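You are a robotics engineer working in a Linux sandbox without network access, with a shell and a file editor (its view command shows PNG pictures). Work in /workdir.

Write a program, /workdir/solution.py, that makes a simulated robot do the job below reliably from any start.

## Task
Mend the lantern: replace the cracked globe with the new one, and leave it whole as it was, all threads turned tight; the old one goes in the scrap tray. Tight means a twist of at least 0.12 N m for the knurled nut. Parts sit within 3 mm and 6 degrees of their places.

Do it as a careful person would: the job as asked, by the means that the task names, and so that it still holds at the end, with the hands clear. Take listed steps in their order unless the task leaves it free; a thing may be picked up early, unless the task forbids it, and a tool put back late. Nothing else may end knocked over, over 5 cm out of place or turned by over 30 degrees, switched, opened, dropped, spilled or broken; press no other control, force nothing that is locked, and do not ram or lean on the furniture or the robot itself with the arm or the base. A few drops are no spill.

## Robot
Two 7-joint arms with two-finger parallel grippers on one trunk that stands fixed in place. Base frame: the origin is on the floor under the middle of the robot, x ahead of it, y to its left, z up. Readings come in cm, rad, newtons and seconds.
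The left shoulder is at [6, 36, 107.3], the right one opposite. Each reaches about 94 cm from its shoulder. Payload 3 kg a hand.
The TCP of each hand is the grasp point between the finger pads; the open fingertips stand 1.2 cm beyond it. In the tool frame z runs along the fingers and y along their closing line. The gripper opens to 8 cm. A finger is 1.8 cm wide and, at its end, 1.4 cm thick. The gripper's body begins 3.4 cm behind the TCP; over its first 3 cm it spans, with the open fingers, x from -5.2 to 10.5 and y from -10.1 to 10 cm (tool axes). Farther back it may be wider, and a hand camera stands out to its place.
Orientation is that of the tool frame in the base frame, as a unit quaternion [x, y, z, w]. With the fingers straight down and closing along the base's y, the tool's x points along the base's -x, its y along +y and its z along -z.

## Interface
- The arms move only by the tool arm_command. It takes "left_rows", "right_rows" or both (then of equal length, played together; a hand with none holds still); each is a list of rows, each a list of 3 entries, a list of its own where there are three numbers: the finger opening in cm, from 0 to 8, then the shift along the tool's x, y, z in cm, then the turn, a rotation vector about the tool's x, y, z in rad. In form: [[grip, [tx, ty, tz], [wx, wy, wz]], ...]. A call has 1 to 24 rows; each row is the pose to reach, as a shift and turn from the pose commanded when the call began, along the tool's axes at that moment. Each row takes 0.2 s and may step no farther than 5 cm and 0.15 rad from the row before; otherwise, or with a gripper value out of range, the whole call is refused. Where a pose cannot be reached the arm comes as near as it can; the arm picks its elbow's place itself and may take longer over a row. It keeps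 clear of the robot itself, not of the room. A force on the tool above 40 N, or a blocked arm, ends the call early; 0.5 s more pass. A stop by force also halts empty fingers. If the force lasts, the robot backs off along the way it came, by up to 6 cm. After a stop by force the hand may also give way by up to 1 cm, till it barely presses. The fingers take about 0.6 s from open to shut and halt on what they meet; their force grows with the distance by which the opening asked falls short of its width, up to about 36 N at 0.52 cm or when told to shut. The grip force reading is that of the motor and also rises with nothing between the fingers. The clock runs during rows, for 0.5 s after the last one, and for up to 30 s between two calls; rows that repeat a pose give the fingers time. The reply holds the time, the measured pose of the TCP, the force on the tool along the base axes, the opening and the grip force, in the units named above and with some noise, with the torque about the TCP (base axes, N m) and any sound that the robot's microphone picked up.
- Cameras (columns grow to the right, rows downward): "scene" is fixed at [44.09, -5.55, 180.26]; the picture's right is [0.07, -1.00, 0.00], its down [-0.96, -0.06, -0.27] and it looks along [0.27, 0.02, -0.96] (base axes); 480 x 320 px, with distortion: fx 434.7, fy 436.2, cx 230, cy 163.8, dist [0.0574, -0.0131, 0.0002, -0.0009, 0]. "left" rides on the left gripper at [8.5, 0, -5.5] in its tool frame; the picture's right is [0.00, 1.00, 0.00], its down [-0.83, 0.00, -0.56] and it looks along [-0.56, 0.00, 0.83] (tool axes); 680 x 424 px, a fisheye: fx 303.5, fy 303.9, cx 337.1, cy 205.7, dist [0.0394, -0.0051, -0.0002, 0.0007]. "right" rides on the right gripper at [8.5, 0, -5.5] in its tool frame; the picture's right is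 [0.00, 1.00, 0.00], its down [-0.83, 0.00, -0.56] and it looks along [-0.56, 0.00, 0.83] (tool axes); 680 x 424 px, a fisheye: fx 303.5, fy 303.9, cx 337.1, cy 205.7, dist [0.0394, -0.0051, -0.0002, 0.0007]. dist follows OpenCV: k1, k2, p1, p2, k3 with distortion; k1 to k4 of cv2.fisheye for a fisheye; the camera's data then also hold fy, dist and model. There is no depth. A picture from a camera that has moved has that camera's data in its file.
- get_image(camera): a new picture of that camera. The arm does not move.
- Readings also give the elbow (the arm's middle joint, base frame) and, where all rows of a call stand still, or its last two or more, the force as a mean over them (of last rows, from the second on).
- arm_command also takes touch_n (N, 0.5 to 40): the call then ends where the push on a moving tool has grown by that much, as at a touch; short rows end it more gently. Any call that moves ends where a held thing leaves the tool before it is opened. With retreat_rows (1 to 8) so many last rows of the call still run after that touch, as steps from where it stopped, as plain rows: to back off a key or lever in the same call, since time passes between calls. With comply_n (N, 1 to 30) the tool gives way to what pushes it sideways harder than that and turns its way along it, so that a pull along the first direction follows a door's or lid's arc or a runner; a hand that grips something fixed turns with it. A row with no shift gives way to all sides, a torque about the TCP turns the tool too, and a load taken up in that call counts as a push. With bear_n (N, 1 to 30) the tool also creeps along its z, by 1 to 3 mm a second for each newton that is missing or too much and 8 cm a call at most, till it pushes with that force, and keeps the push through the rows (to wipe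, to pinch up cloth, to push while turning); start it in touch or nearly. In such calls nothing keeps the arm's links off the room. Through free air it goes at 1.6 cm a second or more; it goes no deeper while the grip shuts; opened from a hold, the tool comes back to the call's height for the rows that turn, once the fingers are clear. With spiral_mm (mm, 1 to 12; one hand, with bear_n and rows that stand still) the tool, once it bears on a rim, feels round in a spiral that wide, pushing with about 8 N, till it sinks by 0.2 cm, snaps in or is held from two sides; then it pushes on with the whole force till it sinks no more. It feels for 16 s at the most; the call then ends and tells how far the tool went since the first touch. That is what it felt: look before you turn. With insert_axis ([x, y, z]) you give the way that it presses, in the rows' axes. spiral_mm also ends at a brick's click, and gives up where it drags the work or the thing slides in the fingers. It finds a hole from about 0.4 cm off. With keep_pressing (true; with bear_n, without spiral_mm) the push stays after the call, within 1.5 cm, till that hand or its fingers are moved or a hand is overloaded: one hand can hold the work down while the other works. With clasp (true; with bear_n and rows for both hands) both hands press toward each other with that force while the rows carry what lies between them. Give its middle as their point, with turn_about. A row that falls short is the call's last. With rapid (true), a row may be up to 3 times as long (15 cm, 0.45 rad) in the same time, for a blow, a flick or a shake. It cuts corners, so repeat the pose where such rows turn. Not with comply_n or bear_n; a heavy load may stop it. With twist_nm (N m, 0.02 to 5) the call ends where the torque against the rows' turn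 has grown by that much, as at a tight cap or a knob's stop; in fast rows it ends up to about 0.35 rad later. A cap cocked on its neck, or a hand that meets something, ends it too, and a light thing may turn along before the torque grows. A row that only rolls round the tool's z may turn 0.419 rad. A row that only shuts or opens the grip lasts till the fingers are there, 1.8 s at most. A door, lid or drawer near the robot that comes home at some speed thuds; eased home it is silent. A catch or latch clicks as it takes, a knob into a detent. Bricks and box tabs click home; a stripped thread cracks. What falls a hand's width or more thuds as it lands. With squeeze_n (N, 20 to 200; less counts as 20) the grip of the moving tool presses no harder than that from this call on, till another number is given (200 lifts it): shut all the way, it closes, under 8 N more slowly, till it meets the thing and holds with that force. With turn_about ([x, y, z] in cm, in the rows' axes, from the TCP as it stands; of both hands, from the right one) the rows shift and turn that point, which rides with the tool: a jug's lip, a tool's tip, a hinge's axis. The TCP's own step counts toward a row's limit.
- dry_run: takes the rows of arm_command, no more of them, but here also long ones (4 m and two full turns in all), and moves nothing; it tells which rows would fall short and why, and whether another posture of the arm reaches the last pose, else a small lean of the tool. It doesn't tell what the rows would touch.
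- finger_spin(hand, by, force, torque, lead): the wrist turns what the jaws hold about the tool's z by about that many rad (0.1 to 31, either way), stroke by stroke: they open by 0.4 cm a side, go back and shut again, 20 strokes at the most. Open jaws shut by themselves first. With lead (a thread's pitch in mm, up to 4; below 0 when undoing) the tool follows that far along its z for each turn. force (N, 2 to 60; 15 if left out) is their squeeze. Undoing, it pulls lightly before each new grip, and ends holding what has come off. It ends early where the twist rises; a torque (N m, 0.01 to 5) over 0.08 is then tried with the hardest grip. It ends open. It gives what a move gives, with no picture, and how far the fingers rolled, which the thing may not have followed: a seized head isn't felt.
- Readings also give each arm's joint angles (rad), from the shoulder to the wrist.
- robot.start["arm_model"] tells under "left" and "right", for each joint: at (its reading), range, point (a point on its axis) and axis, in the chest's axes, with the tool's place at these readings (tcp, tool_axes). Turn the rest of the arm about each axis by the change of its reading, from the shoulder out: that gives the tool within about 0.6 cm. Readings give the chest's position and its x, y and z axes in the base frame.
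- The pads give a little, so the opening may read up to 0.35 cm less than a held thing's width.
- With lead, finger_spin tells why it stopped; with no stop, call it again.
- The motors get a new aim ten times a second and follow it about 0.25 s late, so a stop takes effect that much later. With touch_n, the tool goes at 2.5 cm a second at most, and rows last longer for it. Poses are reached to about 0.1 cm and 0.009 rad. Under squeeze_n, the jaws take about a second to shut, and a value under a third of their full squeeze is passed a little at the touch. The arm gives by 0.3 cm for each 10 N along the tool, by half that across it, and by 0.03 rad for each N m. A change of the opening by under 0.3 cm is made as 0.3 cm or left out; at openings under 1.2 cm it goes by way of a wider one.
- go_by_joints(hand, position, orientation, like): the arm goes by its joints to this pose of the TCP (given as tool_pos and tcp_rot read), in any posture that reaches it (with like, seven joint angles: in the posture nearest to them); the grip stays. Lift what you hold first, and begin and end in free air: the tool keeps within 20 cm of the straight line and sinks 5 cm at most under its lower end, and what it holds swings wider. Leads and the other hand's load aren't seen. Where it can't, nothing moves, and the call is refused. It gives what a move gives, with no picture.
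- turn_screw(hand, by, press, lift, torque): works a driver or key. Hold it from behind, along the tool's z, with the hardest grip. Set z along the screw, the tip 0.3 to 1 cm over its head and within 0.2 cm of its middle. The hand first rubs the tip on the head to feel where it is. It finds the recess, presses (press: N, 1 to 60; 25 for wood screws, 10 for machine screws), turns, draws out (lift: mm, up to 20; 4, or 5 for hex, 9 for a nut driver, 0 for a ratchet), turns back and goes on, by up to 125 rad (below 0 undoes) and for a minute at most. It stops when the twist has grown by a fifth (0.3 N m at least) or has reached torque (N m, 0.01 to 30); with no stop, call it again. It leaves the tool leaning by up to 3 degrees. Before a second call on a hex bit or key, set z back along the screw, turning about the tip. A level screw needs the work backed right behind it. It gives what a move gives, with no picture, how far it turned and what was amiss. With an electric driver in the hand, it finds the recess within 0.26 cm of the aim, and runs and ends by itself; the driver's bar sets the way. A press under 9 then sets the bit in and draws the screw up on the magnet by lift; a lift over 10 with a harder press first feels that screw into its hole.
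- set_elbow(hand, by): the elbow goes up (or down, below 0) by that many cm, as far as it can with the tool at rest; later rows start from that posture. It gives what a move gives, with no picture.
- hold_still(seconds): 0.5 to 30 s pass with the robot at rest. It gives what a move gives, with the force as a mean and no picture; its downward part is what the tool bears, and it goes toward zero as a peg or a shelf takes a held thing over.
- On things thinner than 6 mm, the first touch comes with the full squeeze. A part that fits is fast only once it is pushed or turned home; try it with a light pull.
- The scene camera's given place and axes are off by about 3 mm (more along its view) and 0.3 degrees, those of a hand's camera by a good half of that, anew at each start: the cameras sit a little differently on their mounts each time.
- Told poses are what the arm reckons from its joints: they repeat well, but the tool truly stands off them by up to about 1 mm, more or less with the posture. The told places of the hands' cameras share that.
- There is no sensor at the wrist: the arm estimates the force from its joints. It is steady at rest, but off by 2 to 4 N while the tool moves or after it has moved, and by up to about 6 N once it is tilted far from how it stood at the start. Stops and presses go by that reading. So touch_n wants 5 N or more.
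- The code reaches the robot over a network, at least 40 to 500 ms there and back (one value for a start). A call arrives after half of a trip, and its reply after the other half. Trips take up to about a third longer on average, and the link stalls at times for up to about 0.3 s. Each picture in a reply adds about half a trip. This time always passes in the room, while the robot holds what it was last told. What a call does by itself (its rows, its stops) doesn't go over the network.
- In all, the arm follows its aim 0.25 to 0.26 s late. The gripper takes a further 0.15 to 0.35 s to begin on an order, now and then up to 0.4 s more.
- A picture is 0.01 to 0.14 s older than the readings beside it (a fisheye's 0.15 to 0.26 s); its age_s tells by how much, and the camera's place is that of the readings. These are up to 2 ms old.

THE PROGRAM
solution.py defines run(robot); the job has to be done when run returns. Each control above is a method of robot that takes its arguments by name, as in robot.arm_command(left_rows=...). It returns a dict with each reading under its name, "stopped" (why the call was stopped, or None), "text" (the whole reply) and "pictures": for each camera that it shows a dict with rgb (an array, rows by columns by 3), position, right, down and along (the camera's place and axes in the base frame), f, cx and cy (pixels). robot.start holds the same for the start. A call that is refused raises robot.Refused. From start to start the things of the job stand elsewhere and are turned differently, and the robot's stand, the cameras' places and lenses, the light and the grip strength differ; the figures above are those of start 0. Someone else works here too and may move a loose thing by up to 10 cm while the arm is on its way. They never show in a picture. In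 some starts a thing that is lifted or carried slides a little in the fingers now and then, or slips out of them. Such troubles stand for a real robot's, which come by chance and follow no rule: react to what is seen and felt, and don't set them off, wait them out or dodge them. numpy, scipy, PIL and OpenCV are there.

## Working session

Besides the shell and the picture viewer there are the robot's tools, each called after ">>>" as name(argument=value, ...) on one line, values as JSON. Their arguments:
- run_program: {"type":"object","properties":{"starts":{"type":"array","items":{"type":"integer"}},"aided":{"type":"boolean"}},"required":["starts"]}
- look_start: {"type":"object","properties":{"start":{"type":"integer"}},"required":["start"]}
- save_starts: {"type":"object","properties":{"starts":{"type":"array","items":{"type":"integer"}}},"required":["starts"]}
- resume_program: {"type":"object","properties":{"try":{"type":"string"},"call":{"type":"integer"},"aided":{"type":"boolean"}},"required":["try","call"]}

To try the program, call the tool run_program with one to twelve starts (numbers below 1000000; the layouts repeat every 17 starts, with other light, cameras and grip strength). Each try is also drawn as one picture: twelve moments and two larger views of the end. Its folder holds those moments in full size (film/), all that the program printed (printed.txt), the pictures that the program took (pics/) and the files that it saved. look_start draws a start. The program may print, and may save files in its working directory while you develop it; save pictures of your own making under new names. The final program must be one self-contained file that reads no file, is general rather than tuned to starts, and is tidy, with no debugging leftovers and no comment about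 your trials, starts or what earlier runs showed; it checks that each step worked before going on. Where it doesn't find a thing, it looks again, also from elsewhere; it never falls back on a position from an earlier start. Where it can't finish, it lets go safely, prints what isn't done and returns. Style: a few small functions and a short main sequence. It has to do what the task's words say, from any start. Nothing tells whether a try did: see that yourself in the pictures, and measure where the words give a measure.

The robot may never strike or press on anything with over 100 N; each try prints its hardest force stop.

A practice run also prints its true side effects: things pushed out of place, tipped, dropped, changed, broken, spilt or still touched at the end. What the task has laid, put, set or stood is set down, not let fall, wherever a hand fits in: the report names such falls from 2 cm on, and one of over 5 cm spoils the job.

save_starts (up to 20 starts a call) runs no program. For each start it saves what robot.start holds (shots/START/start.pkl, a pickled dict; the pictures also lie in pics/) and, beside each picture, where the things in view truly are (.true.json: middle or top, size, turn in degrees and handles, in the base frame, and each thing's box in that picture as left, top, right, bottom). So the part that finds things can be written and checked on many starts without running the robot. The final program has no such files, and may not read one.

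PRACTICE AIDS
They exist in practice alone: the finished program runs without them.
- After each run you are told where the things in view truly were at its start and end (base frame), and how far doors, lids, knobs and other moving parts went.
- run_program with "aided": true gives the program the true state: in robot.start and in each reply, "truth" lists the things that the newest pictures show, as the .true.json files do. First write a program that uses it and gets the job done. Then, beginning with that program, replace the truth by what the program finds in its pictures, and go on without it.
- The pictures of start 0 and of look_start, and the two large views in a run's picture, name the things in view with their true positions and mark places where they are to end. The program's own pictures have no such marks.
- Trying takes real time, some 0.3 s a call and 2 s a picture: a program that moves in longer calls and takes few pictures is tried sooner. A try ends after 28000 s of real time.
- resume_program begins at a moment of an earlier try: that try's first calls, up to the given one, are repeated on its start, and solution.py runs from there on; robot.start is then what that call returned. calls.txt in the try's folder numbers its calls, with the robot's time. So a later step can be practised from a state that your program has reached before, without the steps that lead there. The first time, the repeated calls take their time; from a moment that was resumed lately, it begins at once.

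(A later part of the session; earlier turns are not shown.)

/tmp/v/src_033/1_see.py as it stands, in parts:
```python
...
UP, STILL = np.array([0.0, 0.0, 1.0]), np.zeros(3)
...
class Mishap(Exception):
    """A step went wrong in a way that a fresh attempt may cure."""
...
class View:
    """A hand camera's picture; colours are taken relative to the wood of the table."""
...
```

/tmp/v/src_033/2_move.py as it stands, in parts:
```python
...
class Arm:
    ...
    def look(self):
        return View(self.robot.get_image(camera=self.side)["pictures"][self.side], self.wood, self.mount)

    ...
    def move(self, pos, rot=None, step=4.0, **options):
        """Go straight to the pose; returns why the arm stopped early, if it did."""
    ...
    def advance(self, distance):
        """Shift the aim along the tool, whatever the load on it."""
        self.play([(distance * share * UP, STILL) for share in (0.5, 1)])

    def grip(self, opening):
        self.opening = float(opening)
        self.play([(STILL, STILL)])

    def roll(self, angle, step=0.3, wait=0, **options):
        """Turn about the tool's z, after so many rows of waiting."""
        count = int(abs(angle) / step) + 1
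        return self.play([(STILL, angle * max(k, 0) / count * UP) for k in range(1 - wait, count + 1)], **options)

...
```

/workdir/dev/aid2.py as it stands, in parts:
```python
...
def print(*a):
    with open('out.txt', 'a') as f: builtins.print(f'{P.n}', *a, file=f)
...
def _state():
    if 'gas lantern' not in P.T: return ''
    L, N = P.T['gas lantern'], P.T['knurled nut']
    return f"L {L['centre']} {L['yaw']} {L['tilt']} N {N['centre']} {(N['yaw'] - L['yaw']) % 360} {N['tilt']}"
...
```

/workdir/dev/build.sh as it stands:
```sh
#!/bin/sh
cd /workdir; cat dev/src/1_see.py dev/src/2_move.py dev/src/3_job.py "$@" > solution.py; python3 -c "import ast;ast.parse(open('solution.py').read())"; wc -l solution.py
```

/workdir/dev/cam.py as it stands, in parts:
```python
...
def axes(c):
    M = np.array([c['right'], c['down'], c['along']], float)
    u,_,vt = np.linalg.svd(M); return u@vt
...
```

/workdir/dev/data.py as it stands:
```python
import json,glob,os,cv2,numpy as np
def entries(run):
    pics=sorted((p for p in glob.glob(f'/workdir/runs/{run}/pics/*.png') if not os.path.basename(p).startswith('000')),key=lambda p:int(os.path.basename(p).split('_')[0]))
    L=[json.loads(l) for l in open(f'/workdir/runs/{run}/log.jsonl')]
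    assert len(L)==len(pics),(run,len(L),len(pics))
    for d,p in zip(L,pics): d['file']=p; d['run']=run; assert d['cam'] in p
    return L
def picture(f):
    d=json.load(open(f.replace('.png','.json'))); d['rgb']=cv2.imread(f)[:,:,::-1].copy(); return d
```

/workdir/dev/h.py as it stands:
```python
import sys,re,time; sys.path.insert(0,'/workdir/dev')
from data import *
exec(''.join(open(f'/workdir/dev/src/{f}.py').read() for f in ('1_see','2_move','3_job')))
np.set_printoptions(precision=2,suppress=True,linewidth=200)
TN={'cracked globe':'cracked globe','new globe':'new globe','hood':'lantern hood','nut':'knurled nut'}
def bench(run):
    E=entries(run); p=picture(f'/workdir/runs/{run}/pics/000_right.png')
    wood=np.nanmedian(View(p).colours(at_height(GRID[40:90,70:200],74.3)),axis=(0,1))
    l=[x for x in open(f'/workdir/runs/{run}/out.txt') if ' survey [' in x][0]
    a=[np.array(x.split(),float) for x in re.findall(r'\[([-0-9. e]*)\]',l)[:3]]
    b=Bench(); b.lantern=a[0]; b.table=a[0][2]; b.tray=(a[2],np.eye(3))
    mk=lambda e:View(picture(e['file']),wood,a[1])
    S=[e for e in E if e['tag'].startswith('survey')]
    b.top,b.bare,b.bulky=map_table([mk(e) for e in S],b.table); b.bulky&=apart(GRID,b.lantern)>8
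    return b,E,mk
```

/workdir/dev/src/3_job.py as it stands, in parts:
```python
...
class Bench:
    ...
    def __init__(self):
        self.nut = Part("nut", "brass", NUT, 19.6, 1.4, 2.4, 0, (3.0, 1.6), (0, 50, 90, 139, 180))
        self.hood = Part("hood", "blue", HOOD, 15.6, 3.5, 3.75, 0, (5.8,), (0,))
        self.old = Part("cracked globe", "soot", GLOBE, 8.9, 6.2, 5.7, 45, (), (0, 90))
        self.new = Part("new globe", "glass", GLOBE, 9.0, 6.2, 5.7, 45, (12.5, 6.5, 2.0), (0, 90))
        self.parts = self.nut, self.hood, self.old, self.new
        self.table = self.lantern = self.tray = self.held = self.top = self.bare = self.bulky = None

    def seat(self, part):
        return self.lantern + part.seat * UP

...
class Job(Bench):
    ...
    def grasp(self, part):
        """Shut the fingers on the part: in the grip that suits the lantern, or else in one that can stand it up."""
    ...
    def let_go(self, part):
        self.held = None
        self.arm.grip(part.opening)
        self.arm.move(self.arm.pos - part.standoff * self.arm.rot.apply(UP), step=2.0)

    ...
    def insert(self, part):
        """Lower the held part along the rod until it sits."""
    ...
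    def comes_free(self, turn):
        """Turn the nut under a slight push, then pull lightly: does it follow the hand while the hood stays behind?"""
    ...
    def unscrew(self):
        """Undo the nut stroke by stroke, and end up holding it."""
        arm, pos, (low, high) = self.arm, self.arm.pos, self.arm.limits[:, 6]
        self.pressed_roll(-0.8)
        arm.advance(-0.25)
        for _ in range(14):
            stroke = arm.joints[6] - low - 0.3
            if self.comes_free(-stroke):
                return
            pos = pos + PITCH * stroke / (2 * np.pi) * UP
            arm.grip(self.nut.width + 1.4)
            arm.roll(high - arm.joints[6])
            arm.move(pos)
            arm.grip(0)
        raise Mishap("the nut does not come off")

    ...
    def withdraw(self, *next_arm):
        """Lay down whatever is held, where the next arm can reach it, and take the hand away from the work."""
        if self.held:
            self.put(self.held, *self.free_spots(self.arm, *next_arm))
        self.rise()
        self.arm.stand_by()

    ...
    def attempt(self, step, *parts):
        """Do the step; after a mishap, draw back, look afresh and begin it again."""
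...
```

>>> run_program(starts=[1000,1001,1002,1003,1004,1005,1006,1007,1008,1009,1010,1011])

```text
start 1000: the program ran to its end; ended at 663 s after 292 calls; force stops 0; side effects: none; picture: runs/033_start1000/film.png
truly, at the start (base frame, cm): new globe middle [74.0, -6.8, 77.7], turned -44.0 degrees; lantern hood middle [73.0, -19.0, 91.6], turned -90.0 degrees; knurled nut middle [73.0, -19.0, 94.7], turned -90.0 degrees; cracked globe middle [73.0, -19.0, 86.6], turned -90.0 degrees; scrap tray top [73.0, 17.0, 74.4], turned -90.0 degrees; gas lantern valve knob middle [68.4, -19.0, 81.2], turned to 0.0 degrees (shut 0.0, open 180.0); gas lantern middle [73.0, -19.0, 84.2], turned -90.0 degrees
truly, at the end (base frame, cm): new globe middle [73.5, -19.2, 86.6], turned -22.0 degrees; lantern hood middle [73.5, -19.1, 91.6], turned 83.0 degrees; knurled nut middle [73.5, -19.1, 94.7], turned -104.0 degrees; cracked globe middle [72.6, 17.0, 78.1], turned -50.0 degrees; scrap tray top [73.0, 17.0, 74.4], turned -90.0 degrees
truly, parts that move: gas lantern valve knob turns from 0 (shut) to 180 (open) degrees: 0 at the start, 0 to 0 on the way, 0 at the end
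The lantern is mended.

start 1001: the program ran to its end; ended at 801 s after 326 calls; force stops 0; side effects: none; picture: runs/033_start1001/film.png
truly, at the start (base frame, cm): new globe middle [77.2, 1.0, 77.7], turned 114.0 degrees; lantern hood middle [73.0, -19.0, 91.6], turned -90.0 degrees; knurled nut middle [73.0, -19.0, 94.7], turned -90.0 degrees; cracked globe middle [73.0, -19.0, 86.6], turned -90.0 degrees; scrap tray top [73.0, 17.0, 74.4], turned -90.0 degrees
truly, at the end (base frame, cm): new globe middle [73.2, -19.1, 86.6], turned 107.0 degrees; lantern hood middle [73.2, -19.0, 91.6], turned 22.0 degrees; knurled nut middle [73.2, -19.0, 94.7], turned -102.0 degrees; cracked globe middle [73.1, 17.1, 78.1], turned -51.0 degrees; scrap tray top [73.0, 17.0, 74.4], turned -90.0 degrees
truly, parts that move: gas lantern valve knob turns from 0 (shut) to 180 (open) degrees: 0 at the start, 0 to 0 on the way, 0 at the end
scrap: the cracked globe did not meet the table
install: the new globe is not where it was
The lantern is mended.

start 1002: the program ran to its end; ended at 724 s after 291 calls; force stops 0; side effects: none; picture: runs/033_start1002/film.png
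truly, at the start (base frame, cm): new globe middle [78.9, -4.8, 77.7], turned 86.0 degrees; lantern hood middle [78.0, -19.0, 91.6], turned -90.0 degrees; knurled nut middle [78.0, -19.0, 94.7], turned -90.0 degrees; cracked globe middle [78.0, -19.0, 86.6], turned -90.0 degrees; scrap tray top [78.0, 17.0, 74.4], turned -90.0 degrees; scrap tray middle [78.0, 17.0, 75.7], turned -90.0 degrees; gas lantern valve knob middle [73.4, -19.0, 81.2], turned to 0.0 degrees (shut 0.0, open 180.0); gas lantern middle [78.0, -19.0, 84.2], turned -90.0 degrees
truly, at the end (base frame, cm): new globe middle [78.4, -19.1, 86.6], turned 86.0 degrees; lantern hood middle [78.3, -19.1, 91.6], turned 72.0 degrees; knurled nut middle [78.3, -19.1, 94.7], turned -93.0 degrees; cracked globe middle [78.2, 17.5, 78.1], turned -64.0 degrees; scrap tray top [78.0, 17.0, 74.4], turned -90.0 degrees
truly, parts that move: gas lantern valve knob turns from 0 (shut) to 180 (open) degrees: 0 at the start, 0 to 0 on the way, 0 at the end
The lantern is mended.

start 1003: the program ran to its end; ended at 678 s after 294 calls; force stops 0; side effects: none; picture: runs/033_start1003/film.png
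truly, at the start (base frame, cm): new globe middle [68.1, -4.5, 77.7], turned -153.0 degrees; lantern hood middle [73.0, -19.0, 91.6], turned -90.0 degrees; knurled nut middle [73.0, -19.0, 94.7], turned -90.0 degrees; cracked globe middle [73.0, -19.0, 86.6], turned -90.0 degrees; scrap tray top [73.0, 17.0, 74.4], turned -90.0 degrees; gas lantern valve knob middle [68.4, -19.0, 81.2], turned to 0.0 degrees (shut 0.0, open 180.0); scrap tray middle [73.0, 17.0, 75.7], turned -90.0 degrees; gas lantern middle [73.0, -19.0, 84.2], turned -90.0 degrees
truly, at the end (base frame, cm): new globe middle [73.1, -19.1, 86.6], turned -163.0 degrees; lantern hood middle [73.1, -19.1, 91.6], turned 144.0 degrees; knurled nut middle [73.1, -19.0, 94.7], turned -112.0 degrees; cracked globe middle [73.4, 17.0, 78.1], turned -52.0 degrees; scrap tray top [73.0, 17.0, 74.4], turned -90.0 degrees
truly, parts that move: gas lantern valve knob turns from 0 (shut) to 180 (open) degrees: 0 at the start, 0 to 0 on the way, 0 at the end
The lantern is mended.

start 1004: the program ran to its end; ended at 852 s after 382 calls; force stops 0; side effects: none; picture: runs/033_start1004/film.png
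truly, at the start (base frame, cm): new globe middle [74.3, 1.4, 77.7], turned -31.0 degrees; lantern hood middle [73.0, -14.0, 91.6], turned -90.0 degrees; knurled nut middle [73.0, -14.0, 94.7], turned -90.0 degrees; cracked globe middle [73.0, -14.0, 86.6], turned -90.0 degrees; scrap tray top [73.0, 22.0, 74.4], turned -90.0 degrees; gas lantern valve knob middle [68.4, -14.0, 81.2], turned to 0.0 degrees (shut 0.0, open 180.0); gas lantern middle [73.0, -14.0, 84.2], turned -90.0 degrees
truly, at the end (base frame, cm): new globe middle [73.1, -14.3, 86.6], turned -34.0 degrees; lantern hood middle [73.0, -14.3, 91.6], turned 109.0 degrees; knurled nut middle [73.0, -14.3, 94.7], turned -120.0 degrees; cracked globe middle [73.2, 22.1, 78.1], turned -63.0 degrees; scrap tray top [73.0, 22.0, 74.4], turned -90.0 degrees
truly, parts that move: gas lantern valve knob turns from 0 (shut) to 180 (open) degrees: 0 at the start, 0 to 0 on the way, 0 at the end
install: the new globe slipped out of the fingers
install: the hood slipped out of the fingers
The lantern is mended.

start 1005: the program ran to its end; ended at 758 s after 317 calls; force stops 0; side effects: none; picture: runs/033_start1005/film.png
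truly, at the start (base frame, cm): new globe middle [72.2, 2.1, 77.7], turned 175.0 degrees; lantern hood middle [73.0, -14.0, 91.6], turned -90.0 degrees; knurled nut middle [73.0, -14.0, 94.7], turned -90.0 degrees; cracked globe middle [73.0, -14.0, 86.6], turned -90.0 degrees; scrap tray top [73.0, 22.0, 74.4], turned -90.0 degrees; gas lantern valve knob middle [68.4, -14.0, 81.2], turned to 0.0 degrees (shut 0.0, open 180.0); scrap tray middle [73.0, 22.0, 75.7], turned -90.0 degrees
truly, at the end (base frame, cm): new globe middle [73.4, -14.2, 86.6], turned -178.0 degrees; lantern hood middle [73.5, -14.2, 91.6], turned 56.0 degrees; knurled nut middle [73.5, -14.1, 94.7], turned -103.0 degrees; cracked globe middle [73.2, 22.0, 78.1], turned -59.0 degrees; scrap tray top [73.0, 22.0, 74.4], turned -90.0 degrees
truly, parts that move: gas lantern valve knob turns from 0 (shut) to 180 (open) degrees: 0 at the start, 0 to 0 on the way, 0 at the end
install: the new globe is not where it was
The lantern is mended.

start 1006: the program ran to its end; ended at 698 s after 292 calls; force stops 0; side effects: none; picture: runs/033_start1006/film.png
truly, at the start (base frame, cm): new globe middle [72.0, -7.7, 77.7], turned -69.0 degrees; lantern hood middle [73.0, -19.0, 91.6], turned -90.0 degrees; knurled nut middle [73.0, -19.0, 94.7], turned -90.0 degrees; cracked globe middle [73.0, -19.0, 86.6], turned -90.0 degrees; scrap tray top [73.0, 17.0, 74.4], turned -90.0 degrees; gas lantern valve knob middle [68.4, -19.0, 81.2], turned to 0.0 degrees (shut 0.0, open 180.0)
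truly, at the end (base frame, cm): new globe middle [73.1, -19.1, 86.6], turned -51.0 degrees; lantern hood middle [73.1, -19.2, 91.6], turned -77.0 degrees; knurled nut middle [73.1, -19.2, 94.7], turned -92.0 degrees; cracked globe middle [73.2, 17.1, 78.1], turned -49.0 degrees; scrap tray top [73.0, 17.0, 74.4], turned -90.0 degrees
truly, parts that move: gas lantern valve knob turns from 0 (shut) to 180 (open) degrees: 0 at the start, 0 to 0 on the way, 0 at the end
The lantern is mended.

start 1007: the program ran to its end; ended at 666 s after 312 calls; force stops 0; side effects: none; picture: runs/033_start1007/film.png
truly, at the start (base frame, cm): new globe middle [67.1, 1.0, 77.7], turned 166.0 degrees; lantern hood middle [73.0, -19.0, 91.6], turned -90.0 degrees; knurled nut middle [73.0, -19.0, 94.7], turned -90.0 degrees; cracked globe middle [73.0, -19.0, 86.6], turned -90.0 degrees; scrap tray top [73.0, 17.0, 74.4], turned -90.0 degrees; gas lantern valve knob middle [68.4, -19.0, 81.2], turned to 0.0 degrees (shut 0.0, open 180.0); scrap tray middle [73.0, 17.0, 75.7], turned -90.0 degrees; gas lantern middle [73.0, -19.0, 84.2], turned -90.0 degrees
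truly, at the end (base frame, cm): new globe middle [73.2, -19.2, 86.6], turned 156.0 degrees; lantern hood middle [73.1, -19.2, 91.6], turned 104.0 degrees; knurled nut middle [73.1, -19.2, 94.7], turned -110.0 degrees; cracked globe middle [73.0, 16.6, 78.1], turned -50.0 degrees; scrap tray top [73.0, 17.0, 74.4], turned -90.0 degrees
truly, parts that move: gas lantern valve knob turns from 0 (shut) to 180 (open) degrees: 0 at the start, 0 to 0 on the way, 0 at the end
install: the nut has not caught its thread
The lantern is mended.

start 1008: the program ran to its end; ended at 666 s after 293 calls; force stops 0; side effects: none; picture: runs/033_start1008/film.png
truly, at the start (base frame, cm): new globe middle [62.0, -2.6, 77.7], turned -100.0 degrees; lantern hood middle [73.0, -19.0, 91.6], turned -90.0 degrees; knurled nut middle [73.0, -19.0, 94.7], turned -90.0 degrees; cracked globe middle [73.0, -19.0, 86.6], turned -90.0 degrees; scrap tray top [73.0, 17.0, 74.4], turned -90.0 degrees; gas lantern valve knob middle [68.4, -19.0, 81.2], turned to 0.0 degrees (shut 0.0, open 180.0); scrap tray middle [73.0, 17.0, 75.7], turned -90.0 degrees
truly, at the end (base frame, cm): new globe middle [72.9, -19.1, 86.6], turned -109.0 degrees; lantern hood middle [73.0, -19.1, 91.6], turned -135.0 degrees; knurled nut middle [73.0, -19.1, 94.7], turned -96.0 degrees; cracked globe middle [73.2, 17.0, 78.1], turned -50.0 degrees; scrap tray top [73.0, 17.0, 74.4], turned -90.0 degrees
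truly, parts that move: gas lantern valve knob turns from 0 (shut) to 180 (open) degrees: 0 at the start, 0 to 0 on the way, 0 at the end
The lantern is mended.

start 1009: the program ran to its end; ended at 726 s after 322 calls; force stops 0; side effects: none; picture: runs/033_start1009/film.png
truly, at the start (base frame, cm): new globe middle [69.5, 2.5, 77.7], turned 23.0 degrees; lantern hood middle [78.0, -14.0, 91.6], turned -90.0 degrees; knurled nut middle [78.0, -14.0, 94.7], turned -90.0 degrees; cracked globe middle [78.0, -14.0, 86.6], turned -90.0 degrees; scrap tray top [78.0, 22.0, 74.4], turned -90.0 degrees; gas lantern valve knob middle [73.4, -14.0, 81.2], turned to 0.0 degrees (shut 0.0, open 180.0)
truly, at the end (base frame, cm): new globe middle [78.4, -13.8, 86.6], turned 11.0 degrees; lantern hood middle [78.3, -13.7, 91.6], turned -117.0 degrees; knurled nut middle [78.3, -13.8, 94.7], turned -70.0 degrees; cracked globe middle [76.7, 19.0, 78.1], turned -75.0 degrees; scrap tray top [78.0, 22.0, 74.4], turned -90.0 degrees
truly, parts that move: gas lantern valve knob turns from 0 (shut) to 180 (open) degrees: 0 at the start, 0 to 0 on the way, 0 at the end
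scrap: the cracked globe slipped out of the fingers
The lantern is mended.

start 1010: the program ran to its end; ended at 696 s after 291 calls; force stops 0; side effects: none; picture: runs/033_start1010/film.png
truly, at the start (base frame, cm): new globe middle [77.8, 5.0, 77.7], turned 20.0 degrees; lantern hood middle [73.0, -9.0, 91.6], turned -90.0 degrees; knurled nut middle [73.0, -9.0, 94.7], turned -90.0 degrees; cracked globe middle [73.0, -9.0, 86.6], turned -90.0 degrees; scrap tray top [73.0, 27.0, 74.4], turned -90.0 degrees; gas lantern valve knob middle [68.4, -9.0, 81.2], turned to 0.0 degrees (shut 0.0, open 180.0)
truly, at the end (base frame, cm): new globe middle [73.3, -9.0, 86.6], turned 29.0 degrees; lantern hood middle [73.3, -9.0, 91.6], turned 70.0 degrees; knurled nut middle [73.3, -9.0, 94.7], turned -94.0 degrees; cracked globe middle [71.2, 24.1, 78.1], turned -58.0 degrees; scrap tray top [73.0, 27.0, 74.4], turned -90.0 degrees
truly, parts that move: gas lantern valve knob turns from 0 (shut) to 180 (open) degrees: 0 at the start, 0 to 0 on the way, 0 at the end
The lantern is mended.

start 1011: the program ran to its end; ended at 788 s after 305 calls; force stops 0; side effects: none; picture: runs/033_start1011/film.png
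truly, at the start (base frame, cm): new globe middle [84.3, -10.3, 77.7], turned 85.0 degrees; lantern hood middle [73.0, -24.0, 91.6], turned -90.0 degrees; knurled nut middle [73.0, -24.0, 94.7], turned -90.0 degrees; cracked globe middle [73.0, -24.0, 86.6], turned -90.0 degrees; scrap tray top [73.0, 12.0, 74.4], turned -90.0 degrees; gas lantern valve knob middle [68.4, -24.0, 81.2], turned to 0.0 degrees (shut 0.0, open 180.0)
truly, at the end (base frame, cm): new globe middle [73.2, -24.1, 86.6], turned 85.0 degrees; lantern hood middle [73.2, -24.1, 91.6], turned 108.0 degrees; knurled nut middle [73.2, -24.0, 94.7], turned -108.0 degrees; cracked globe middle [73.3, 11.9, 78.1], turned -71.0 degrees; scrap tray top [73.0, 12.0, 74.4], turned -90.0 degrees; gas lantern valve knob middle [68.6, -24.1, 81.2], turned to 0.0 degrees (shut 0.0, open 180.0)
truly, parts that move: gas lantern valve knob turns from 0 (shut) to 180 (open) degrees: 0 at the start, 0 to 0 on the way, 0 at the end
The lantern is mended.
```

```bash
cd /workdir/runs; for d in 033*; do echo "== $d: $(cat $d/printed.txt | cut -c1-110 | tr '\n' '|')"; done
```

```text
== 033_start1000: The lantern is mended.|
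== 033_start1001: scrap: the cracked globe did not meet the table|install: the new globe is not where it was|The lantern is mended.|
== 033_start1002: The lantern is mended.|
== 033_start1003: The lantern is mended.|
== 033_start1004: install: the new globe slipped out of the fingers|install: the hood slipped out of the fingers|The lantern is mended.|
== 033_start1005: install: the new globe is not where it was|The lantern is mended.|
== 033_start1006: The lantern is mended.|
== 033_start1007: install: the nut has not caught its thread|The lantern is mended.|
== 033_start1008: The lantern is mended.|
== 033_start1009: scrap: the cracked globe slipped out of the fingers|The lantern is mended.|
== 033_start1010: The lantern is mended.|
== 033_start1011: The lantern is mended.|
```

View /workdir/runs/033_start1009/film.png

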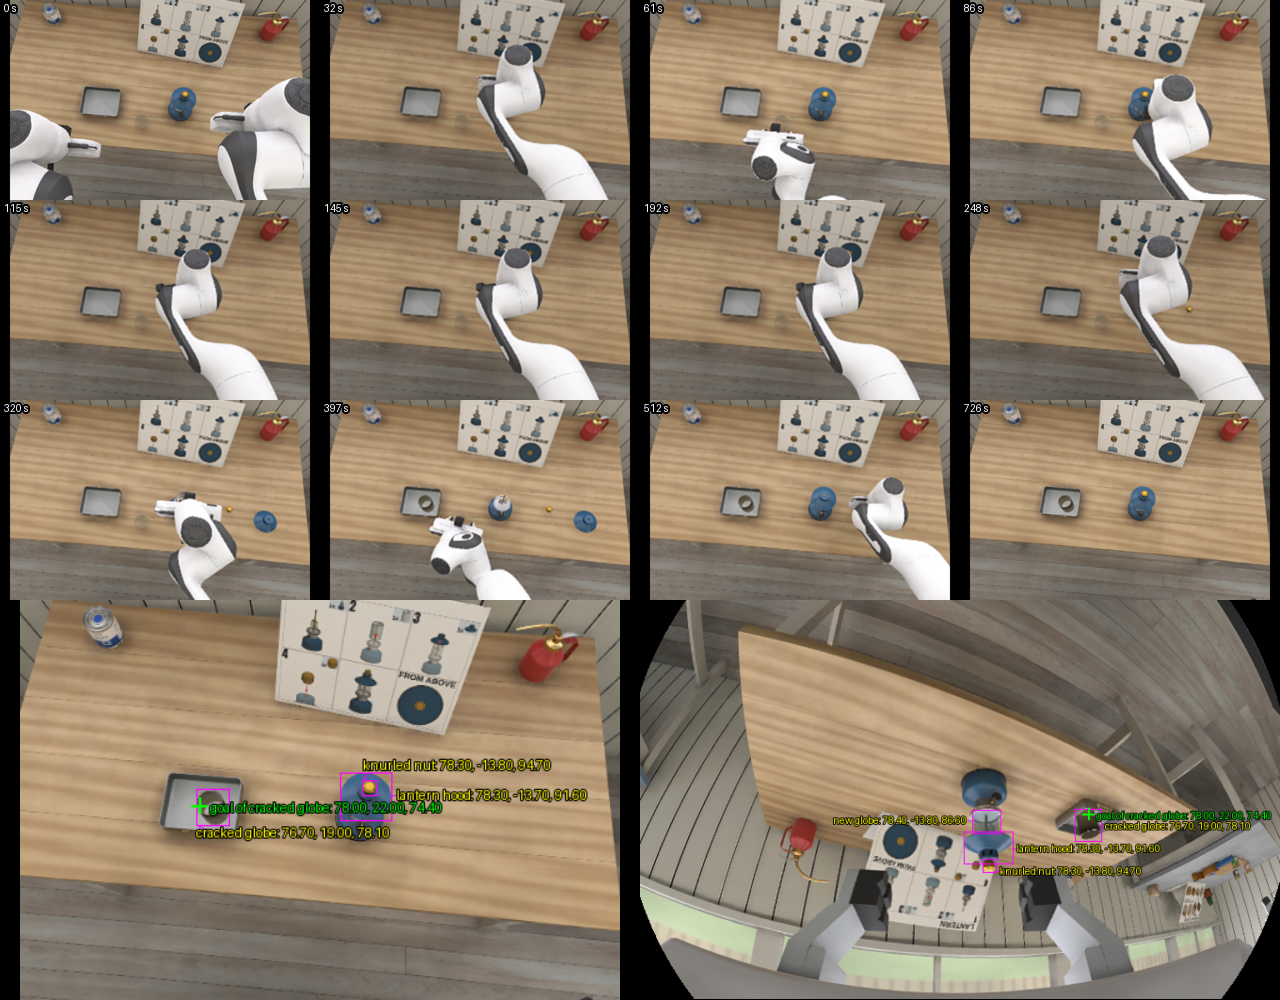

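```bash
cd /workdir/runs; python3 - <<'EOF'
import json
for r in ('030_start46','030_start49','032_start46','032_start67','032_start84','027_start34'):
    last=None;out=[]
    for l in open(r+'/log.jsonl'):
        d=json.loads(l); h=d['T'].get('lantern hood')
        if h and (last is None or abs((h['yaw']-last+180)%360-180)>6):
            out.append(f"{d['n']}:{d['tag'].split('/')[-1][:10]}:{h['yaw']:.0f}"); last=h['yaw']
    print(r,' '.join(out))
EOF
grep -E 'choose (grasp|put|insert)|let_go' 030_start49/out.txt | cut -c1-80
```

```text
030_start46 3:survey:-90 54:comes_free:89 147:overviews:105
030_start49 3:survey:-90 55:comes_free:83 145:in_hand:94
032_start46 3:survey:-90 58:comes_free:-104 148:in_hand:-92
032_start67 3:survey:-90 58:comes_free:-113 158:in_hand:-100
032_start84 3:survey:-90 58:comes_free:-100 148:in_hand:-89
027_start34 3:survey:-90 56:comes_free:109 156:in_hand:119
31 choose grasp [ 73.12 -19.15  95.06] (0, 0)
120 choose put [ 71.93 -39.98  75.46] (10, 0)
128 let_go [221] nut
129 choose grasp [ 73.12 -19.15  93.11] (0, 0)
142 choose put [ 72.01 -56.01  77.25] (10, 0)
149 let_go [259] hood
150 choose grasp [ 72.93 -19.05  89.22] (-30, 45)
163 choose put [71.92 16.96 80.68] (10, 45)
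171 let_go [303] cracked globe
172 choose grasp [77.06  0.91 80.43] (-10, 45)
189 choose insert [ 73.46 -19.22  89.23] (-30, 45)
202 let_go [349] new globe
207 choose grasp [ 72.09 -55.95  77.52] (0, 0)
223 choose insert [ 73.06 -19.05  93.03] (0, 0)
232 let_go [394] hood
237 choose grasp [ 71.79 -40.1   75.47] (0, 0)
253 choose insert [ 73.1  -19.07  95.14] (100, 0)
272 let_go [605] nut
276 choose grasp [ 73.05 -19.1   95.24] (0, 0)
288 let_go [638] nut
```

```bash
cd /workdir/runs; for d in 030_start4[6-9] 032_start{46,63,64,65,66,67,84} 027_start3[4-7]; do echo "$d: $(grep -E ' (spin|pressed) ' $d/out.txt | tail -3 | sed -E 's/^[0-9]+ //; s/\[[^]]*\]//g; s/ +/ /g' | tr '\n' '|')"; done; grep -h 'twist' 032_start46/out.txt | cut -c1-260
```

```text
030_start46: spin 2.339 L -86.0 0 N 3.0 0|pressed 0.45 L -86.0 0 N 352.0 0|spin 0.035 L -87.0 0 N 352.0 0|
030_start47: spin 5.463 L -88.0 0 N 354.0 0|pressed 0.45 L -88.0 0 N 333.0 0|spin 0.035 L -88.0 0 N 334.0 0|
030_start48: spin 5.445 L -86.0 0 N 4.0 0|pressed 0.45 L -86.0 0 N 352.0 0|spin 0.0 L -85.0 0 N 352.0 0|
030_start49: spin 2.548 L -88.0 0 N 348.0 0|pressed 0.45 L -88.0 0 N 338.0 0|spin 0.035 L -88.0 0 N 338.0 0|
032_start46: spin 2.356 L -86.0 0 N 6.0 0|pressed 0.45 L -86.0 0 N 353.0 0|spin 0.035 L -86.0 0 N 353.0 0|
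032_start63: spin 8.587 L 53.0 0 N 308.0 0|pressed 0.45 L 53.0 0 N 297.0 0|spin 0.0 L 53.0 0 N 297.0 0|
032_start64: spin 2.356 L -91.0 0 N 7.0 0|pressed 0.45 L -91.0 0 N 353.0 0|spin 0.035 L -91.0 0 N 354.0 0|
032_start65: spin 2.374 L -88.0 0 N 359.0 0|pressed 0.45 L -88.0 0 N 341.0 0|spin 0.017 L -88.0 0 N 341.0 0|
032_start66: spin 5.62 L -85.0 0 N 4.0 0|pressed 0.45 L -85.0 0 N 351.0 0|spin 0.017 L -85.0 0 N 351.0 0|
032_start67: spin 2.339 L -89.0 0 N 308.0 0|pressed 0.45 L -92.0 0 N 299.0 0|spin 0.035 L -92.0 0 N 299.0 0|
032_start84: spin 5.445 L -89.0 0 N 10.0 0|pressed 0.45 L -89.0 0 N 359.0 0|spin 0.035 L -89.0 0 N 359.0 0|
027_start34: spin 2.478 L -88.0 0 N 281.0 0|pressed 0.45 L -88.0 0 N 268.0 0|spin 0.017 L -88.0 0 N 268.0 0|
027_start35: spin 6.353 L -88.0 0 N 342.0 0|pressed 0.45 L -88.0 0 N 324.0 0|spin 0.017 L -89.0 0 N 325.0 0|
027_start36: spin 2.356 L -86.0 0 N 358.0 0|pressed 0.45 L -86.0 0 N 344.0 0|spin 0.017 L -86.0 0 N 344.0 0|
027_start37: spin 8.412 L -89.0 0 N 354.0 0|pressed 0.45 L -89.0 0 N 339.0 0|spin 0.017 L -89.0 0 N 339.0 0|
271 STOP install/screw_down/spin_until the twist at the wrist rose to the torque asked for
287 STOP tighten/spin_until the twist at the wrist rose to the torque asked for
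```

```bash
cd /workdir/runs; grep -E ' (free|pressed|spin|survey|STOP|park:|install:) ' 032_start63/out.txt | cut -c1-150; for f in 02[4-9]*/out.txt 03[02]*/out.txt; do y=$(grep -E ' (spin|free) ' $f | tail -1 | sed -E 's/.*L \[[^]]*\] ([-0-9.]*).*/\1/'); echo -n "$y "; done
```

```text
19 survey [ 77.97 -23.94  74.02] [ 0.06  0.27 -0.46] [78.   12.   74.02] L [78.0, -24.0, 84.2] -90.0 0 N [78.0, -24.0, 94.7] 0.0 0
44 pressed -0.8 L [78.0, -24.0, 84.2] -90.0 0 N [78.0, -24.0, 94.7] 44.0 0
51 free False -2.85 rel -0.19 [-0.03  0.    0.  ] L [78.2, -23.9, 84.3] -90.0 1 N [78.5, -23.8, 94.9] 208.0 1
61 free False -5.09 rel -0.05 [-0.02  0.01  0.01] L [78.1, -24.0, 84.2] -89.0 0 N [78.1, -24.0, 94.8] 138.0 0
71 free False -5.11 rel -0.05 [-0.01 -0.04  0.01] L [78.2, -24.1, 84.2] -89.0 0 N [78.2, -24.1, 94.9] 70.0 0
81 free False -5.12 rel -0.05 [0.   0.   0.01] L [78.2, -24.1, 84.2] -89.0 0 N [78.2, -24.0, 95.0] 4.0 0
91 free False -5.1 rel -0.06 [-0.11 -0.02 -0.01] L [78.2, -24.0, 84.2] -88.0 0 N [78.2, -24.0, 95.1] 295.0 0
101 free False -5.12 rel -0.04 [0. 0. 0.] L [78.2, -24.0, 84.2] -88.0 0 N [78.2, -24.0, 95.2] 228.0 0
111 free False -5.11 rel -0.06 [ 0.05 -0.05  0.01] L [78.3, -24.0, 84.2] -88.0 0 N [78.3, -24.0, 95.3] 160.0 0
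120 free True -5.12 rel 0.25 [-0.02 -0.01  0.32] L [78.3, -23.9, 84.2] -88.0 0 N [78.3, -23.9, 95.6] 93.0 0
121 STOP park/take/go/move stopped in row 4 (right hand): the held thing left the tool; the commanded pose is now the measured one
121 park: the nut slipped out of the fingers
144 pressed -0.8 L [78.4, -23.9, 84.2] -87.0 0 N [78.4, -23.9, 95.3] 103.0 0
151 free False -3.14 rel -0.12 [-0.01 -0.07  0.04] L [78.1, -24.0, 84.2] 52.0 0 N [78.1, -24.0, 95.3] 103.0 0
160 free True -5.13 rel 0.38 [ 0.12 -0.03  0.4 ] L [78.1, -24.0, 84.2] 52.0 0 N [78.4, -24.0, 95.7] 36.0 0
260 STOP install/fetch/take/rise/move stopped in row 11 (right hand): the held thing left the tool; the commanded pose is now the measured one
260 install: the hood slipped out of the fingers
338 free False 3.1 rel 0.01 [-0.06  0.06  0.03] L [78.0, -24.0, 84.2] 53.0 0 N [78.0, -24.0, 95.3] 122.0 0
339 spin 12.758 [78.04, -23.92, 95.76] L [78.0, -24.0, 84.2] 53.0 0 N [78.0, -24.0, 95.0] 113.0 0
340 spin 12.758 [77.98, -23.95, 95.55] L [78.0, -24.0, 84.2] 52.0 0 N [78.0, -24.0, 94.8] 104.0 0
341 STOP install/screw_down/spin_until the twist at the wrist rose to the torque asked for
341 spin 8.587 [77.98, -23.94, 95.38] L [78.0, -24.0, 84.2] 53.0 0 N [78.0, -24.0, 94.7] 308.0 0
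356 pressed 0.45 L [78.0, -23.9, 84.2] 53.0 0 N [78.0, -23.9, 94.7] 297.0 0
357 STOP tighten/spin_until the twist at the wrist rose to the torque asked for
357 spin 0.0 [77.97, -23.92, 95.17] L [78.0, -24.0, 84.2] 53.0 0 N [78.0, -24.0, 94.7] 297.0 0
-88.0 -89.0 -89.0 -89.0  -89.0 -87.0 412 drop: there is no free way for the hand -89.0 -88.0 -89.0 -86.0 -89.0 -88.0 -88.0 -87.0 -90.0 -89.0 -80.0 -86.0 -93.0 -90.0 381 install: there is no free way for the left hand  -87.0 -88.0 -85.0 -88.0 -89.0 -86.0 -85.0 53.0 -91.0 -88.0 -85.0 -92.0 -89.0 
```

```bash
cd /workdir/dev; python3 - <<'EOF'
p='src/3_job.py'; s=open(p).read()
def rep(a,b):
    global s
    assert s.count(a)==1,(s.count(a),a)
    s=s.replace(a,b)
rep('NUT, 19.6, 1.4,','NUT, 19.6, 1.55,')
rep('''        """Undo the nut stroke by stroke, and end up holding it."""
        arm, pos, (low, high) = self.arm, self.arm.pos, self.arm.limits[:, 6]
''','''        """Undo the nut stroke by stroke, unless it merely lies on the rod, and end up with a deep grip on it."""
        arm, pos, (low, high) = self.arm, self.arm.pos - 0.15 * UP, self.arm.limits[:, 6]
        if (self.nut.pose.foot - self.seat(self.nut))[2] > 0.3 and self.comes_free(0):
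            return
''')
open(p,'w').write(s)
EOF
cat > x10.py <<'EOF'


_uns = Job.unscrew
def _drop(self):
    _uns(self)
    if not getattr(self, 'did', 0):
        self.did = 1
        self.arm.move(self.arm.pos + 0.7 * UP, step=0.5)
        self.arm.grip(3.4)
        print('DROPPED', _state())
        raise Mishap('test drop')
Job.unscrew = _drop
def _run(robot):
    job = Job(robot)
    job.attempt(job.survey); job.attempt(job.locate, job.new); job.attempt(job.park, job.nut); job.attempt(job.withdraw)
EOF
./build.sh dev/aid2.py dev/x10.py
```

```text
1103 solution.py
```

>>> run_program(starts=[63,34,36,40], aided=true)

```text
start 63: the program ran to its end; ended at 370 s after 228 calls; force stops 0; side effects: lantern nut on the floor; picture: runs/034_start63/film.png
truly, at the start (base frame, cm): new globe middle [88.7, -13.3, 77.7], turned -105.0 degrees; lantern hood middle [78.0, -24.0, 91.6], turned -90.0 degrees; knurled nut middle [78.0, -24.0, 94.7], turned -90.0 degrees; cracked globe middle [78.0, -24.0, 86.6], turned -90.0 degrees; scrap tray top [78.0, 12.0, 74.4], turned -90.0 degrees; scrap tray middle [78.0, 12.0, 75.7], turned -90.0 degrees
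truly, at the end (base frame, cm): new globe middle [88.7, -13.3, 77.7], turned -105.0 degrees; lantern hood middle [78.4, -24.1, 91.6], turned -98.0 degrees; knurled nut middle [49.6, -36.8, 1.3], turned 158.0 degrees; cracked globe middle [78.3, -24.1, 86.6], turned -84.0 degrees; scrap tray top [78.0, 12.0, 74.4], turned -90.0 degrees
truly, parts that move: gas lantern valve knob turns from 0 (shut) to 180 (open) degrees: 0 at the start, 0 to 0 on the way, 0 at the end

start 34: the program ran to its end; ended at 276 s after 165 calls; force stops 0; side effects: none; picture: runs/034_start34/film.png
truly, at the start (base frame, cm): new globe middle [68.1, -4.5, 77.7], turned -153.0 degrees; lantern hood middle [73.0, -19.0, 91.6], turned -90.0 degrees; knurled nut middle [73.0, -19.0, 94.7], turned -90.0 degrees; cracked globe middle [73.0, -19.0, 86.6], turned -90.0 degrees; scrap tray top [73.0, 17.0, 74.4], turned -90.0 degrees; gas lantern valve knob middle [68.4, -19.0, 81.2], turned to 0.0 degrees (shut 0.0, open 180.0); scrap tray middle [73.0, 17.0, 75.7], turned -90.0 degrees
truly, at the end (base frame, cm): new globe middle [68.1, -4.5, 77.7], turned -153.0 degrees; lantern hood middle [72.9, -19.1, 91.6], turned -118.0 degrees; knurled nut middle [71.9, -39.9, 75.0], turned 5.0 degrees; cracked globe middle [72.9, -19.1, 86.6], turned -91.0 degrees; scrap tray top [73.0, 17.0, 74.4], turned -90.0 degrees
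truly, parts that move: gas lantern valve knob turns from 0 (shut) to 180 (open) degrees: 0 at the start, 0 to 0 on the way, 0 at the end

start 36: the program ran to its end; ended at 302 s after 164 calls; force stops 0; side effects: none; picture: runs/034_start36/film.png
truly, at the start (base frame, cm): new globe middle [72.2, 2.1, 77.7], turned 175.0 degrees; lantern hood middle [73.0, -14.0, 91.6], turned -90.0 degrees; knurled nut middle [73.0, -14.0, 94.7], turned -90.0 degrees; cracked globe middle [73.0, -14.0, 86.6], turned -90.0 degrees; scrap tray top [73.0, 22.0, 74.4], turned -90.0 degrees; gas lantern valve knob middle [68.4, -14.0, 81.2], turned to 0.0 degrees (shut 0.0, open 180.0)
truly, at the end (base frame, cm): new globe middle [72.2, 2.1, 77.7], turned 175.0 degrees; lantern hood middle [73.1, -14.1, 91.6], turned -94.0 degrees; knurled nut middle [71.9, -36.0, 75.0], turned 13.0 degrees; cracked globe middle [73.1, -14.1, 86.6], turned -89.0 degrees; scrap tray top [73.0, 22.0, 74.4], turned -90.0 degrees
truly, parts that move: gas lantern valve knob turns from 0 (shut) to 180 (open) degrees: 0 at the start, 0 to 0 on the way, 0 at the end

start 40: the program ran to its end; ended at 327 s after 163 calls; force stops 0; side effects: none; picture: runs/034_start40/film.png
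truly, at the start (base frame, cm): new globe middle [69.5, 2.5, 77.7], turned 23.0 degrees; lantern hood middle [78.0, -14.0, 91.6], turned -90.0 degrees; knurled nut middle [78.0, -14.0, 94.7], turned -90.0 degrees; cracked globe middle [78.0, -14.0, 86.6], turned -90.0 degrees; scrap tray top [78.0, 22.0, 74.4], turned -90.0 degrees; gas lantern valve knob middle [73.4, -14.0, 81.2], turned to 0.0 degrees (shut 0.0, open 180.0); gas lantern middle [78.0, -14.0, 84.2], turned -90.0 degrees
truly, at the end (base frame, cm): new globe middle [69.5, 2.5, 77.7], turned 23.0 degrees; lantern hood middle [78.2, -14.1, 91.6], turned 136.0 degrees; knurled nut middle [76.0, -36.0, 75.0], turned 26.0 degrees; cracked globe middle [78.2, -14.0, 86.6], turned -88.0 degrees; scrap tray top [78.0, 22.0, 74.4], turned -90.0 degrees
truly, parts that move: gas lantern valve knob turns from 0 (shut) to 180 (open) degrees: 0 at the start, 0 to 0 on the way, 0 at the end
```

```bash
cd /workdir/runs; for d in 034*; do echo == $d; awk '/free True/{f=1} f' $d/out.txt | grep -E ' (free|pressed|DROPPED|resting nut|STOP|park:|in_hand|CRASH|END)' | cut -c1-140; done
```

```text
== 034_start34
123 free True -5.09 rel 0.36 [-0.04  0.01  0.35] L [73.0, -19.1, 84.2] -91.0 0 N [72.9, -19.1, 95.7] 87.0 0
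125 DROPPED L [73.0, -19.1, 84.2] -91.0 0 N [73.0, -19.1, 95.3] 87.0 0
125 park: test drop
139 resting nut [ 73.01 -19.14  95.25] -> [ 72.98 -19.06  95.3 ] tilt 0.1 sup 0.73 err [-0.02  0.04 -0.  ] true tilt 0 [-0.  0.  1.]
152 free True 0 rel 0.67 [ 0.   -0.04  0.5 ] L [73.0, -19.1, 84.2] -91.0 0 N [73.0, -19.1, 95.8] 86.0 0
155 in_hand take nut [ 73.1  -19.28 102.41] tilt 1.5 sup 0.79 err [ 0.1  -0.08 -0.19] true tilt 0 [-0.16 -0.13  1.69]
158 in_hand put nut [ 71.81 -39.97  79.7 ] tilt 0.4 sup 0.81 err [ 0.01 -0.07  0.  ] true tilt 1 [-0.07 -0.12  1.6 ]
165 END 275.8 cpu 22 {'new globe': ([68.1, -4.5, 77.7], -153.0, 0), 'lantern hood': ([72.9, -19.1, 91.6], -118.0, 0), 'knurled nut': ([71.9,
== 034_start36
122 free True -5.1 rel 0.29 [-0.1   0.03  0.33] L [73.1, -14.1, 84.2] -89.0 0 N [73.0, -14.1, 95.6] 93.0 0
124 DROPPED L [73.1, -14.1, 84.2] -89.0 0 N [73.1, -14.1, 95.3] 93.0 0
124 park: test drop
138 resting nut [ 73.26 -14.07  95.24] -> [ 73.08 -14.08  95.38] tilt 0.7 sup 0.85 err [-0.02  0.02  0.08] true tilt 0 [-0.   -0.01  1.  ]
151 free True 0 rel 0.49 [-0.02 -0.03  0.53] L [73.1, -14.1, 84.2] -89.0 0 N [73.1, -14.1, 95.8] 93.0 0
154 in_hand take nut [ 73.16 -14.04 102.56] tilt 1.3 sup 0.78 err [0.06 0.06 0.06] true tilt 0 [-0.02  0.09  1.54]
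157 in_hand put nut [ 71.87 -36.17  79.75] tilt 1.4 sup 0.79 err [-0.03  0.03  0.15] true tilt 0 [0.08 0.   1.48]
164 END 301.6 cpu 22 {'new globe': ([72.2, 2.1, 77.7], 175.0, 0), 'lantern hood': ([73.1, -14.1, 91.6], -94.0, 0), 'knurled nut': ([71.9, -3
== 034_start40
121 free True -5.15 rel 0.32 [-0.03 -0.03  0.37] L [78.3, -14.1, 84.2] -86.0 0 N [78.2, -14.1, 95.7] 102.0 0
123 DROPPED L [78.3, -14.1, 84.2] -86.0 0 N [78.3, -14.1, 95.3] 102.0 0
123 park: test drop
137 resting nut [ 78.29 -14.17  95.42] -> [ 78.32 -14.15  95.38] tilt 0.9 sup 0.85 err [ 0.02 -0.05  0.08] true tilt 0 [-0.02 -0.    1.  ]
150 free True 0 rel 0.47 [0.02 0.03 0.5 ] L [78.3, -14.1, 84.2] -86.0 0 N [78.3, -14.1, 95.8] 102.0 0
153 in_hand take nut [ 78.35 -14.09 102.5 ] tilt 2.0 sup 0.76 err [0.05 0.01 0.  ] true tilt 0 [-0.08  0.01  1.52]
156 in_hand put nut [ 75.78 -36.21  79.67] tilt 2.1 sup 0.79 err [-0.02  0.09  0.07] true tilt 0 [-0.   -0.01  1.43]
163 END 327.0 cpu 22 {'new globe': ([69.5, 2.5, 77.7], 23.0, 0), 'lantern hood': ([78.2, -14.1, 91.6], 136.0, 0), 'knurled nut': ([76.0, -36
== 034_start63
120 free True -5.1 rel 0.20 [-0.17  0.04  0.26] L [78.3, -24.1, 84.2] -84.0 0 N [78.0, -24.0, 95.6] 77.0 0
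122 DROPPED L [78.3, -24.1, 84.2] -84.0 0 N [62.1, -26.4, 79.1] 186.0 19
122 park: test drop
137 park: the nut is not to be seen
151 park: the nut is not to be seen
165 park: the nut is not to be seen
180 park: the nut is not to be seen
195 park: the nut is not to be seen
210 park: the nut is not to be seen
225 park: the nut is not to be seen
228 END 369.8 cpu 37 {'new globe': ([88.7, -13.3, 77.7], -105.0, 0), 'lantern hood': ([78.4, -24.1, 91.6], -98.0, 0), 'knurled nut': ([49.6,
```

```bash
cd /workdir/dev; cat > /tmp/k.py <<'EOF'
import sys; sys.path.insert(0,'/workdir/dev')
from h import *
import glob,os
ims=[]
for run,c in (('033_start1009',(78.3,-13.8)),('033_start1010',(73.3,-9.0))):
    pics=sorted(glob.glob(f'/workdir/runs/{run}/pics/*right.png'),key=lambda p:int(os.path.basename(p).split('_')[0]))
    for f in pics[-5:-3]:
        v=View(picture(f)); im=v.lens['rgb'].copy()
        def pr(pts):
            x,y,z=((pts-v.eye)@v.axes.T).T; a=np.hypot(x,y); an=np.arctan2(a,z); s=an*np.polyval([*v.lens['dist'][::-1],1],an**2)/a
            return np.c_[v.lens['f']*x*s+v.lens['cx'],v.lens['fy']*y*s+v.lens['cy']]
        m=pr(np.array([[c[0]-3,c[1],81.2]]))[0].astype(int); o=np.maximum(m-60,0)
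        im=cv2.resize(im[o[1]:o[1]+120,o[0]:o[0]+120],(360,360))
        for a in (-30,-20,-10,0,10,20,30):
            p=((pr(np.array([[c[0]-4.6*np.cos(np.radians(a)),c[1]-4.6*np.sin(np.radians(a)),81.2]]))[0]-o)*3).astype(int)
            cv2.circle(im,tuple(map(int,p)),2,(255,0,0) if a==0 else (0,255,0) if a>0 else (255,255,255),-1)
        ims.append(im)
cv2.imwrite('/tmp/g.png',np.hstack(ims)[:,:,::-1])
EOF
python3 /tmp/k.py
```

```text
(no output)
```

View /tmp/g.png

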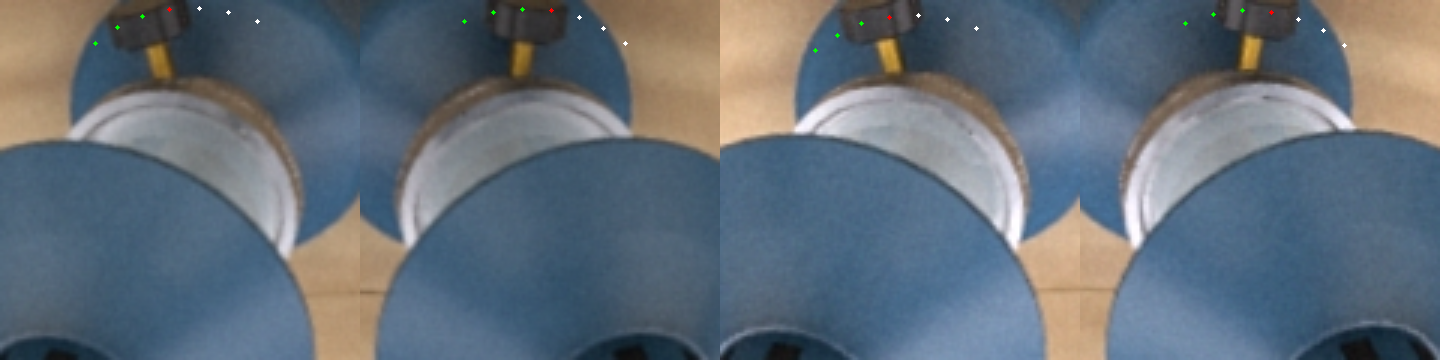

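```bash
cd /workdir/dev; cat > x11.py <<'EOF'


_run0 = _run
def _run(robot):
    _run0(robot)
    job = robot.job; arm = job.arm
    job.nut.grip = 1.95
    job.grasp(job.nut)
    z0 = arm.pos[2]
    arm.advance(0.25)
    rep = robot.hold_still(seconds=0.5); out = [(rep['right_torque'][2], rep['right_force'][2], round(arm.pos[2] - z0, 2))]
    print('TW0', _state())
    for k in range(12):
        arm.roll(0.025)
        rep = robot.hold_still(seconds=0.5); arm.look()
        L, N = P.T['gas lantern'], P.T['knurled nut']
        out.append((rep['right_torque'][2], round(N['yaw'] - L['yaw']) % 360, L['yaw']))
    print('TW', out, round(arm.pos[2] - z0, 2))
    job.let_go(job.nut); job.withdraw()
EOF
./build.sh dev/aid2.py dev/x11.py
```

```text
1107 solution.py
```

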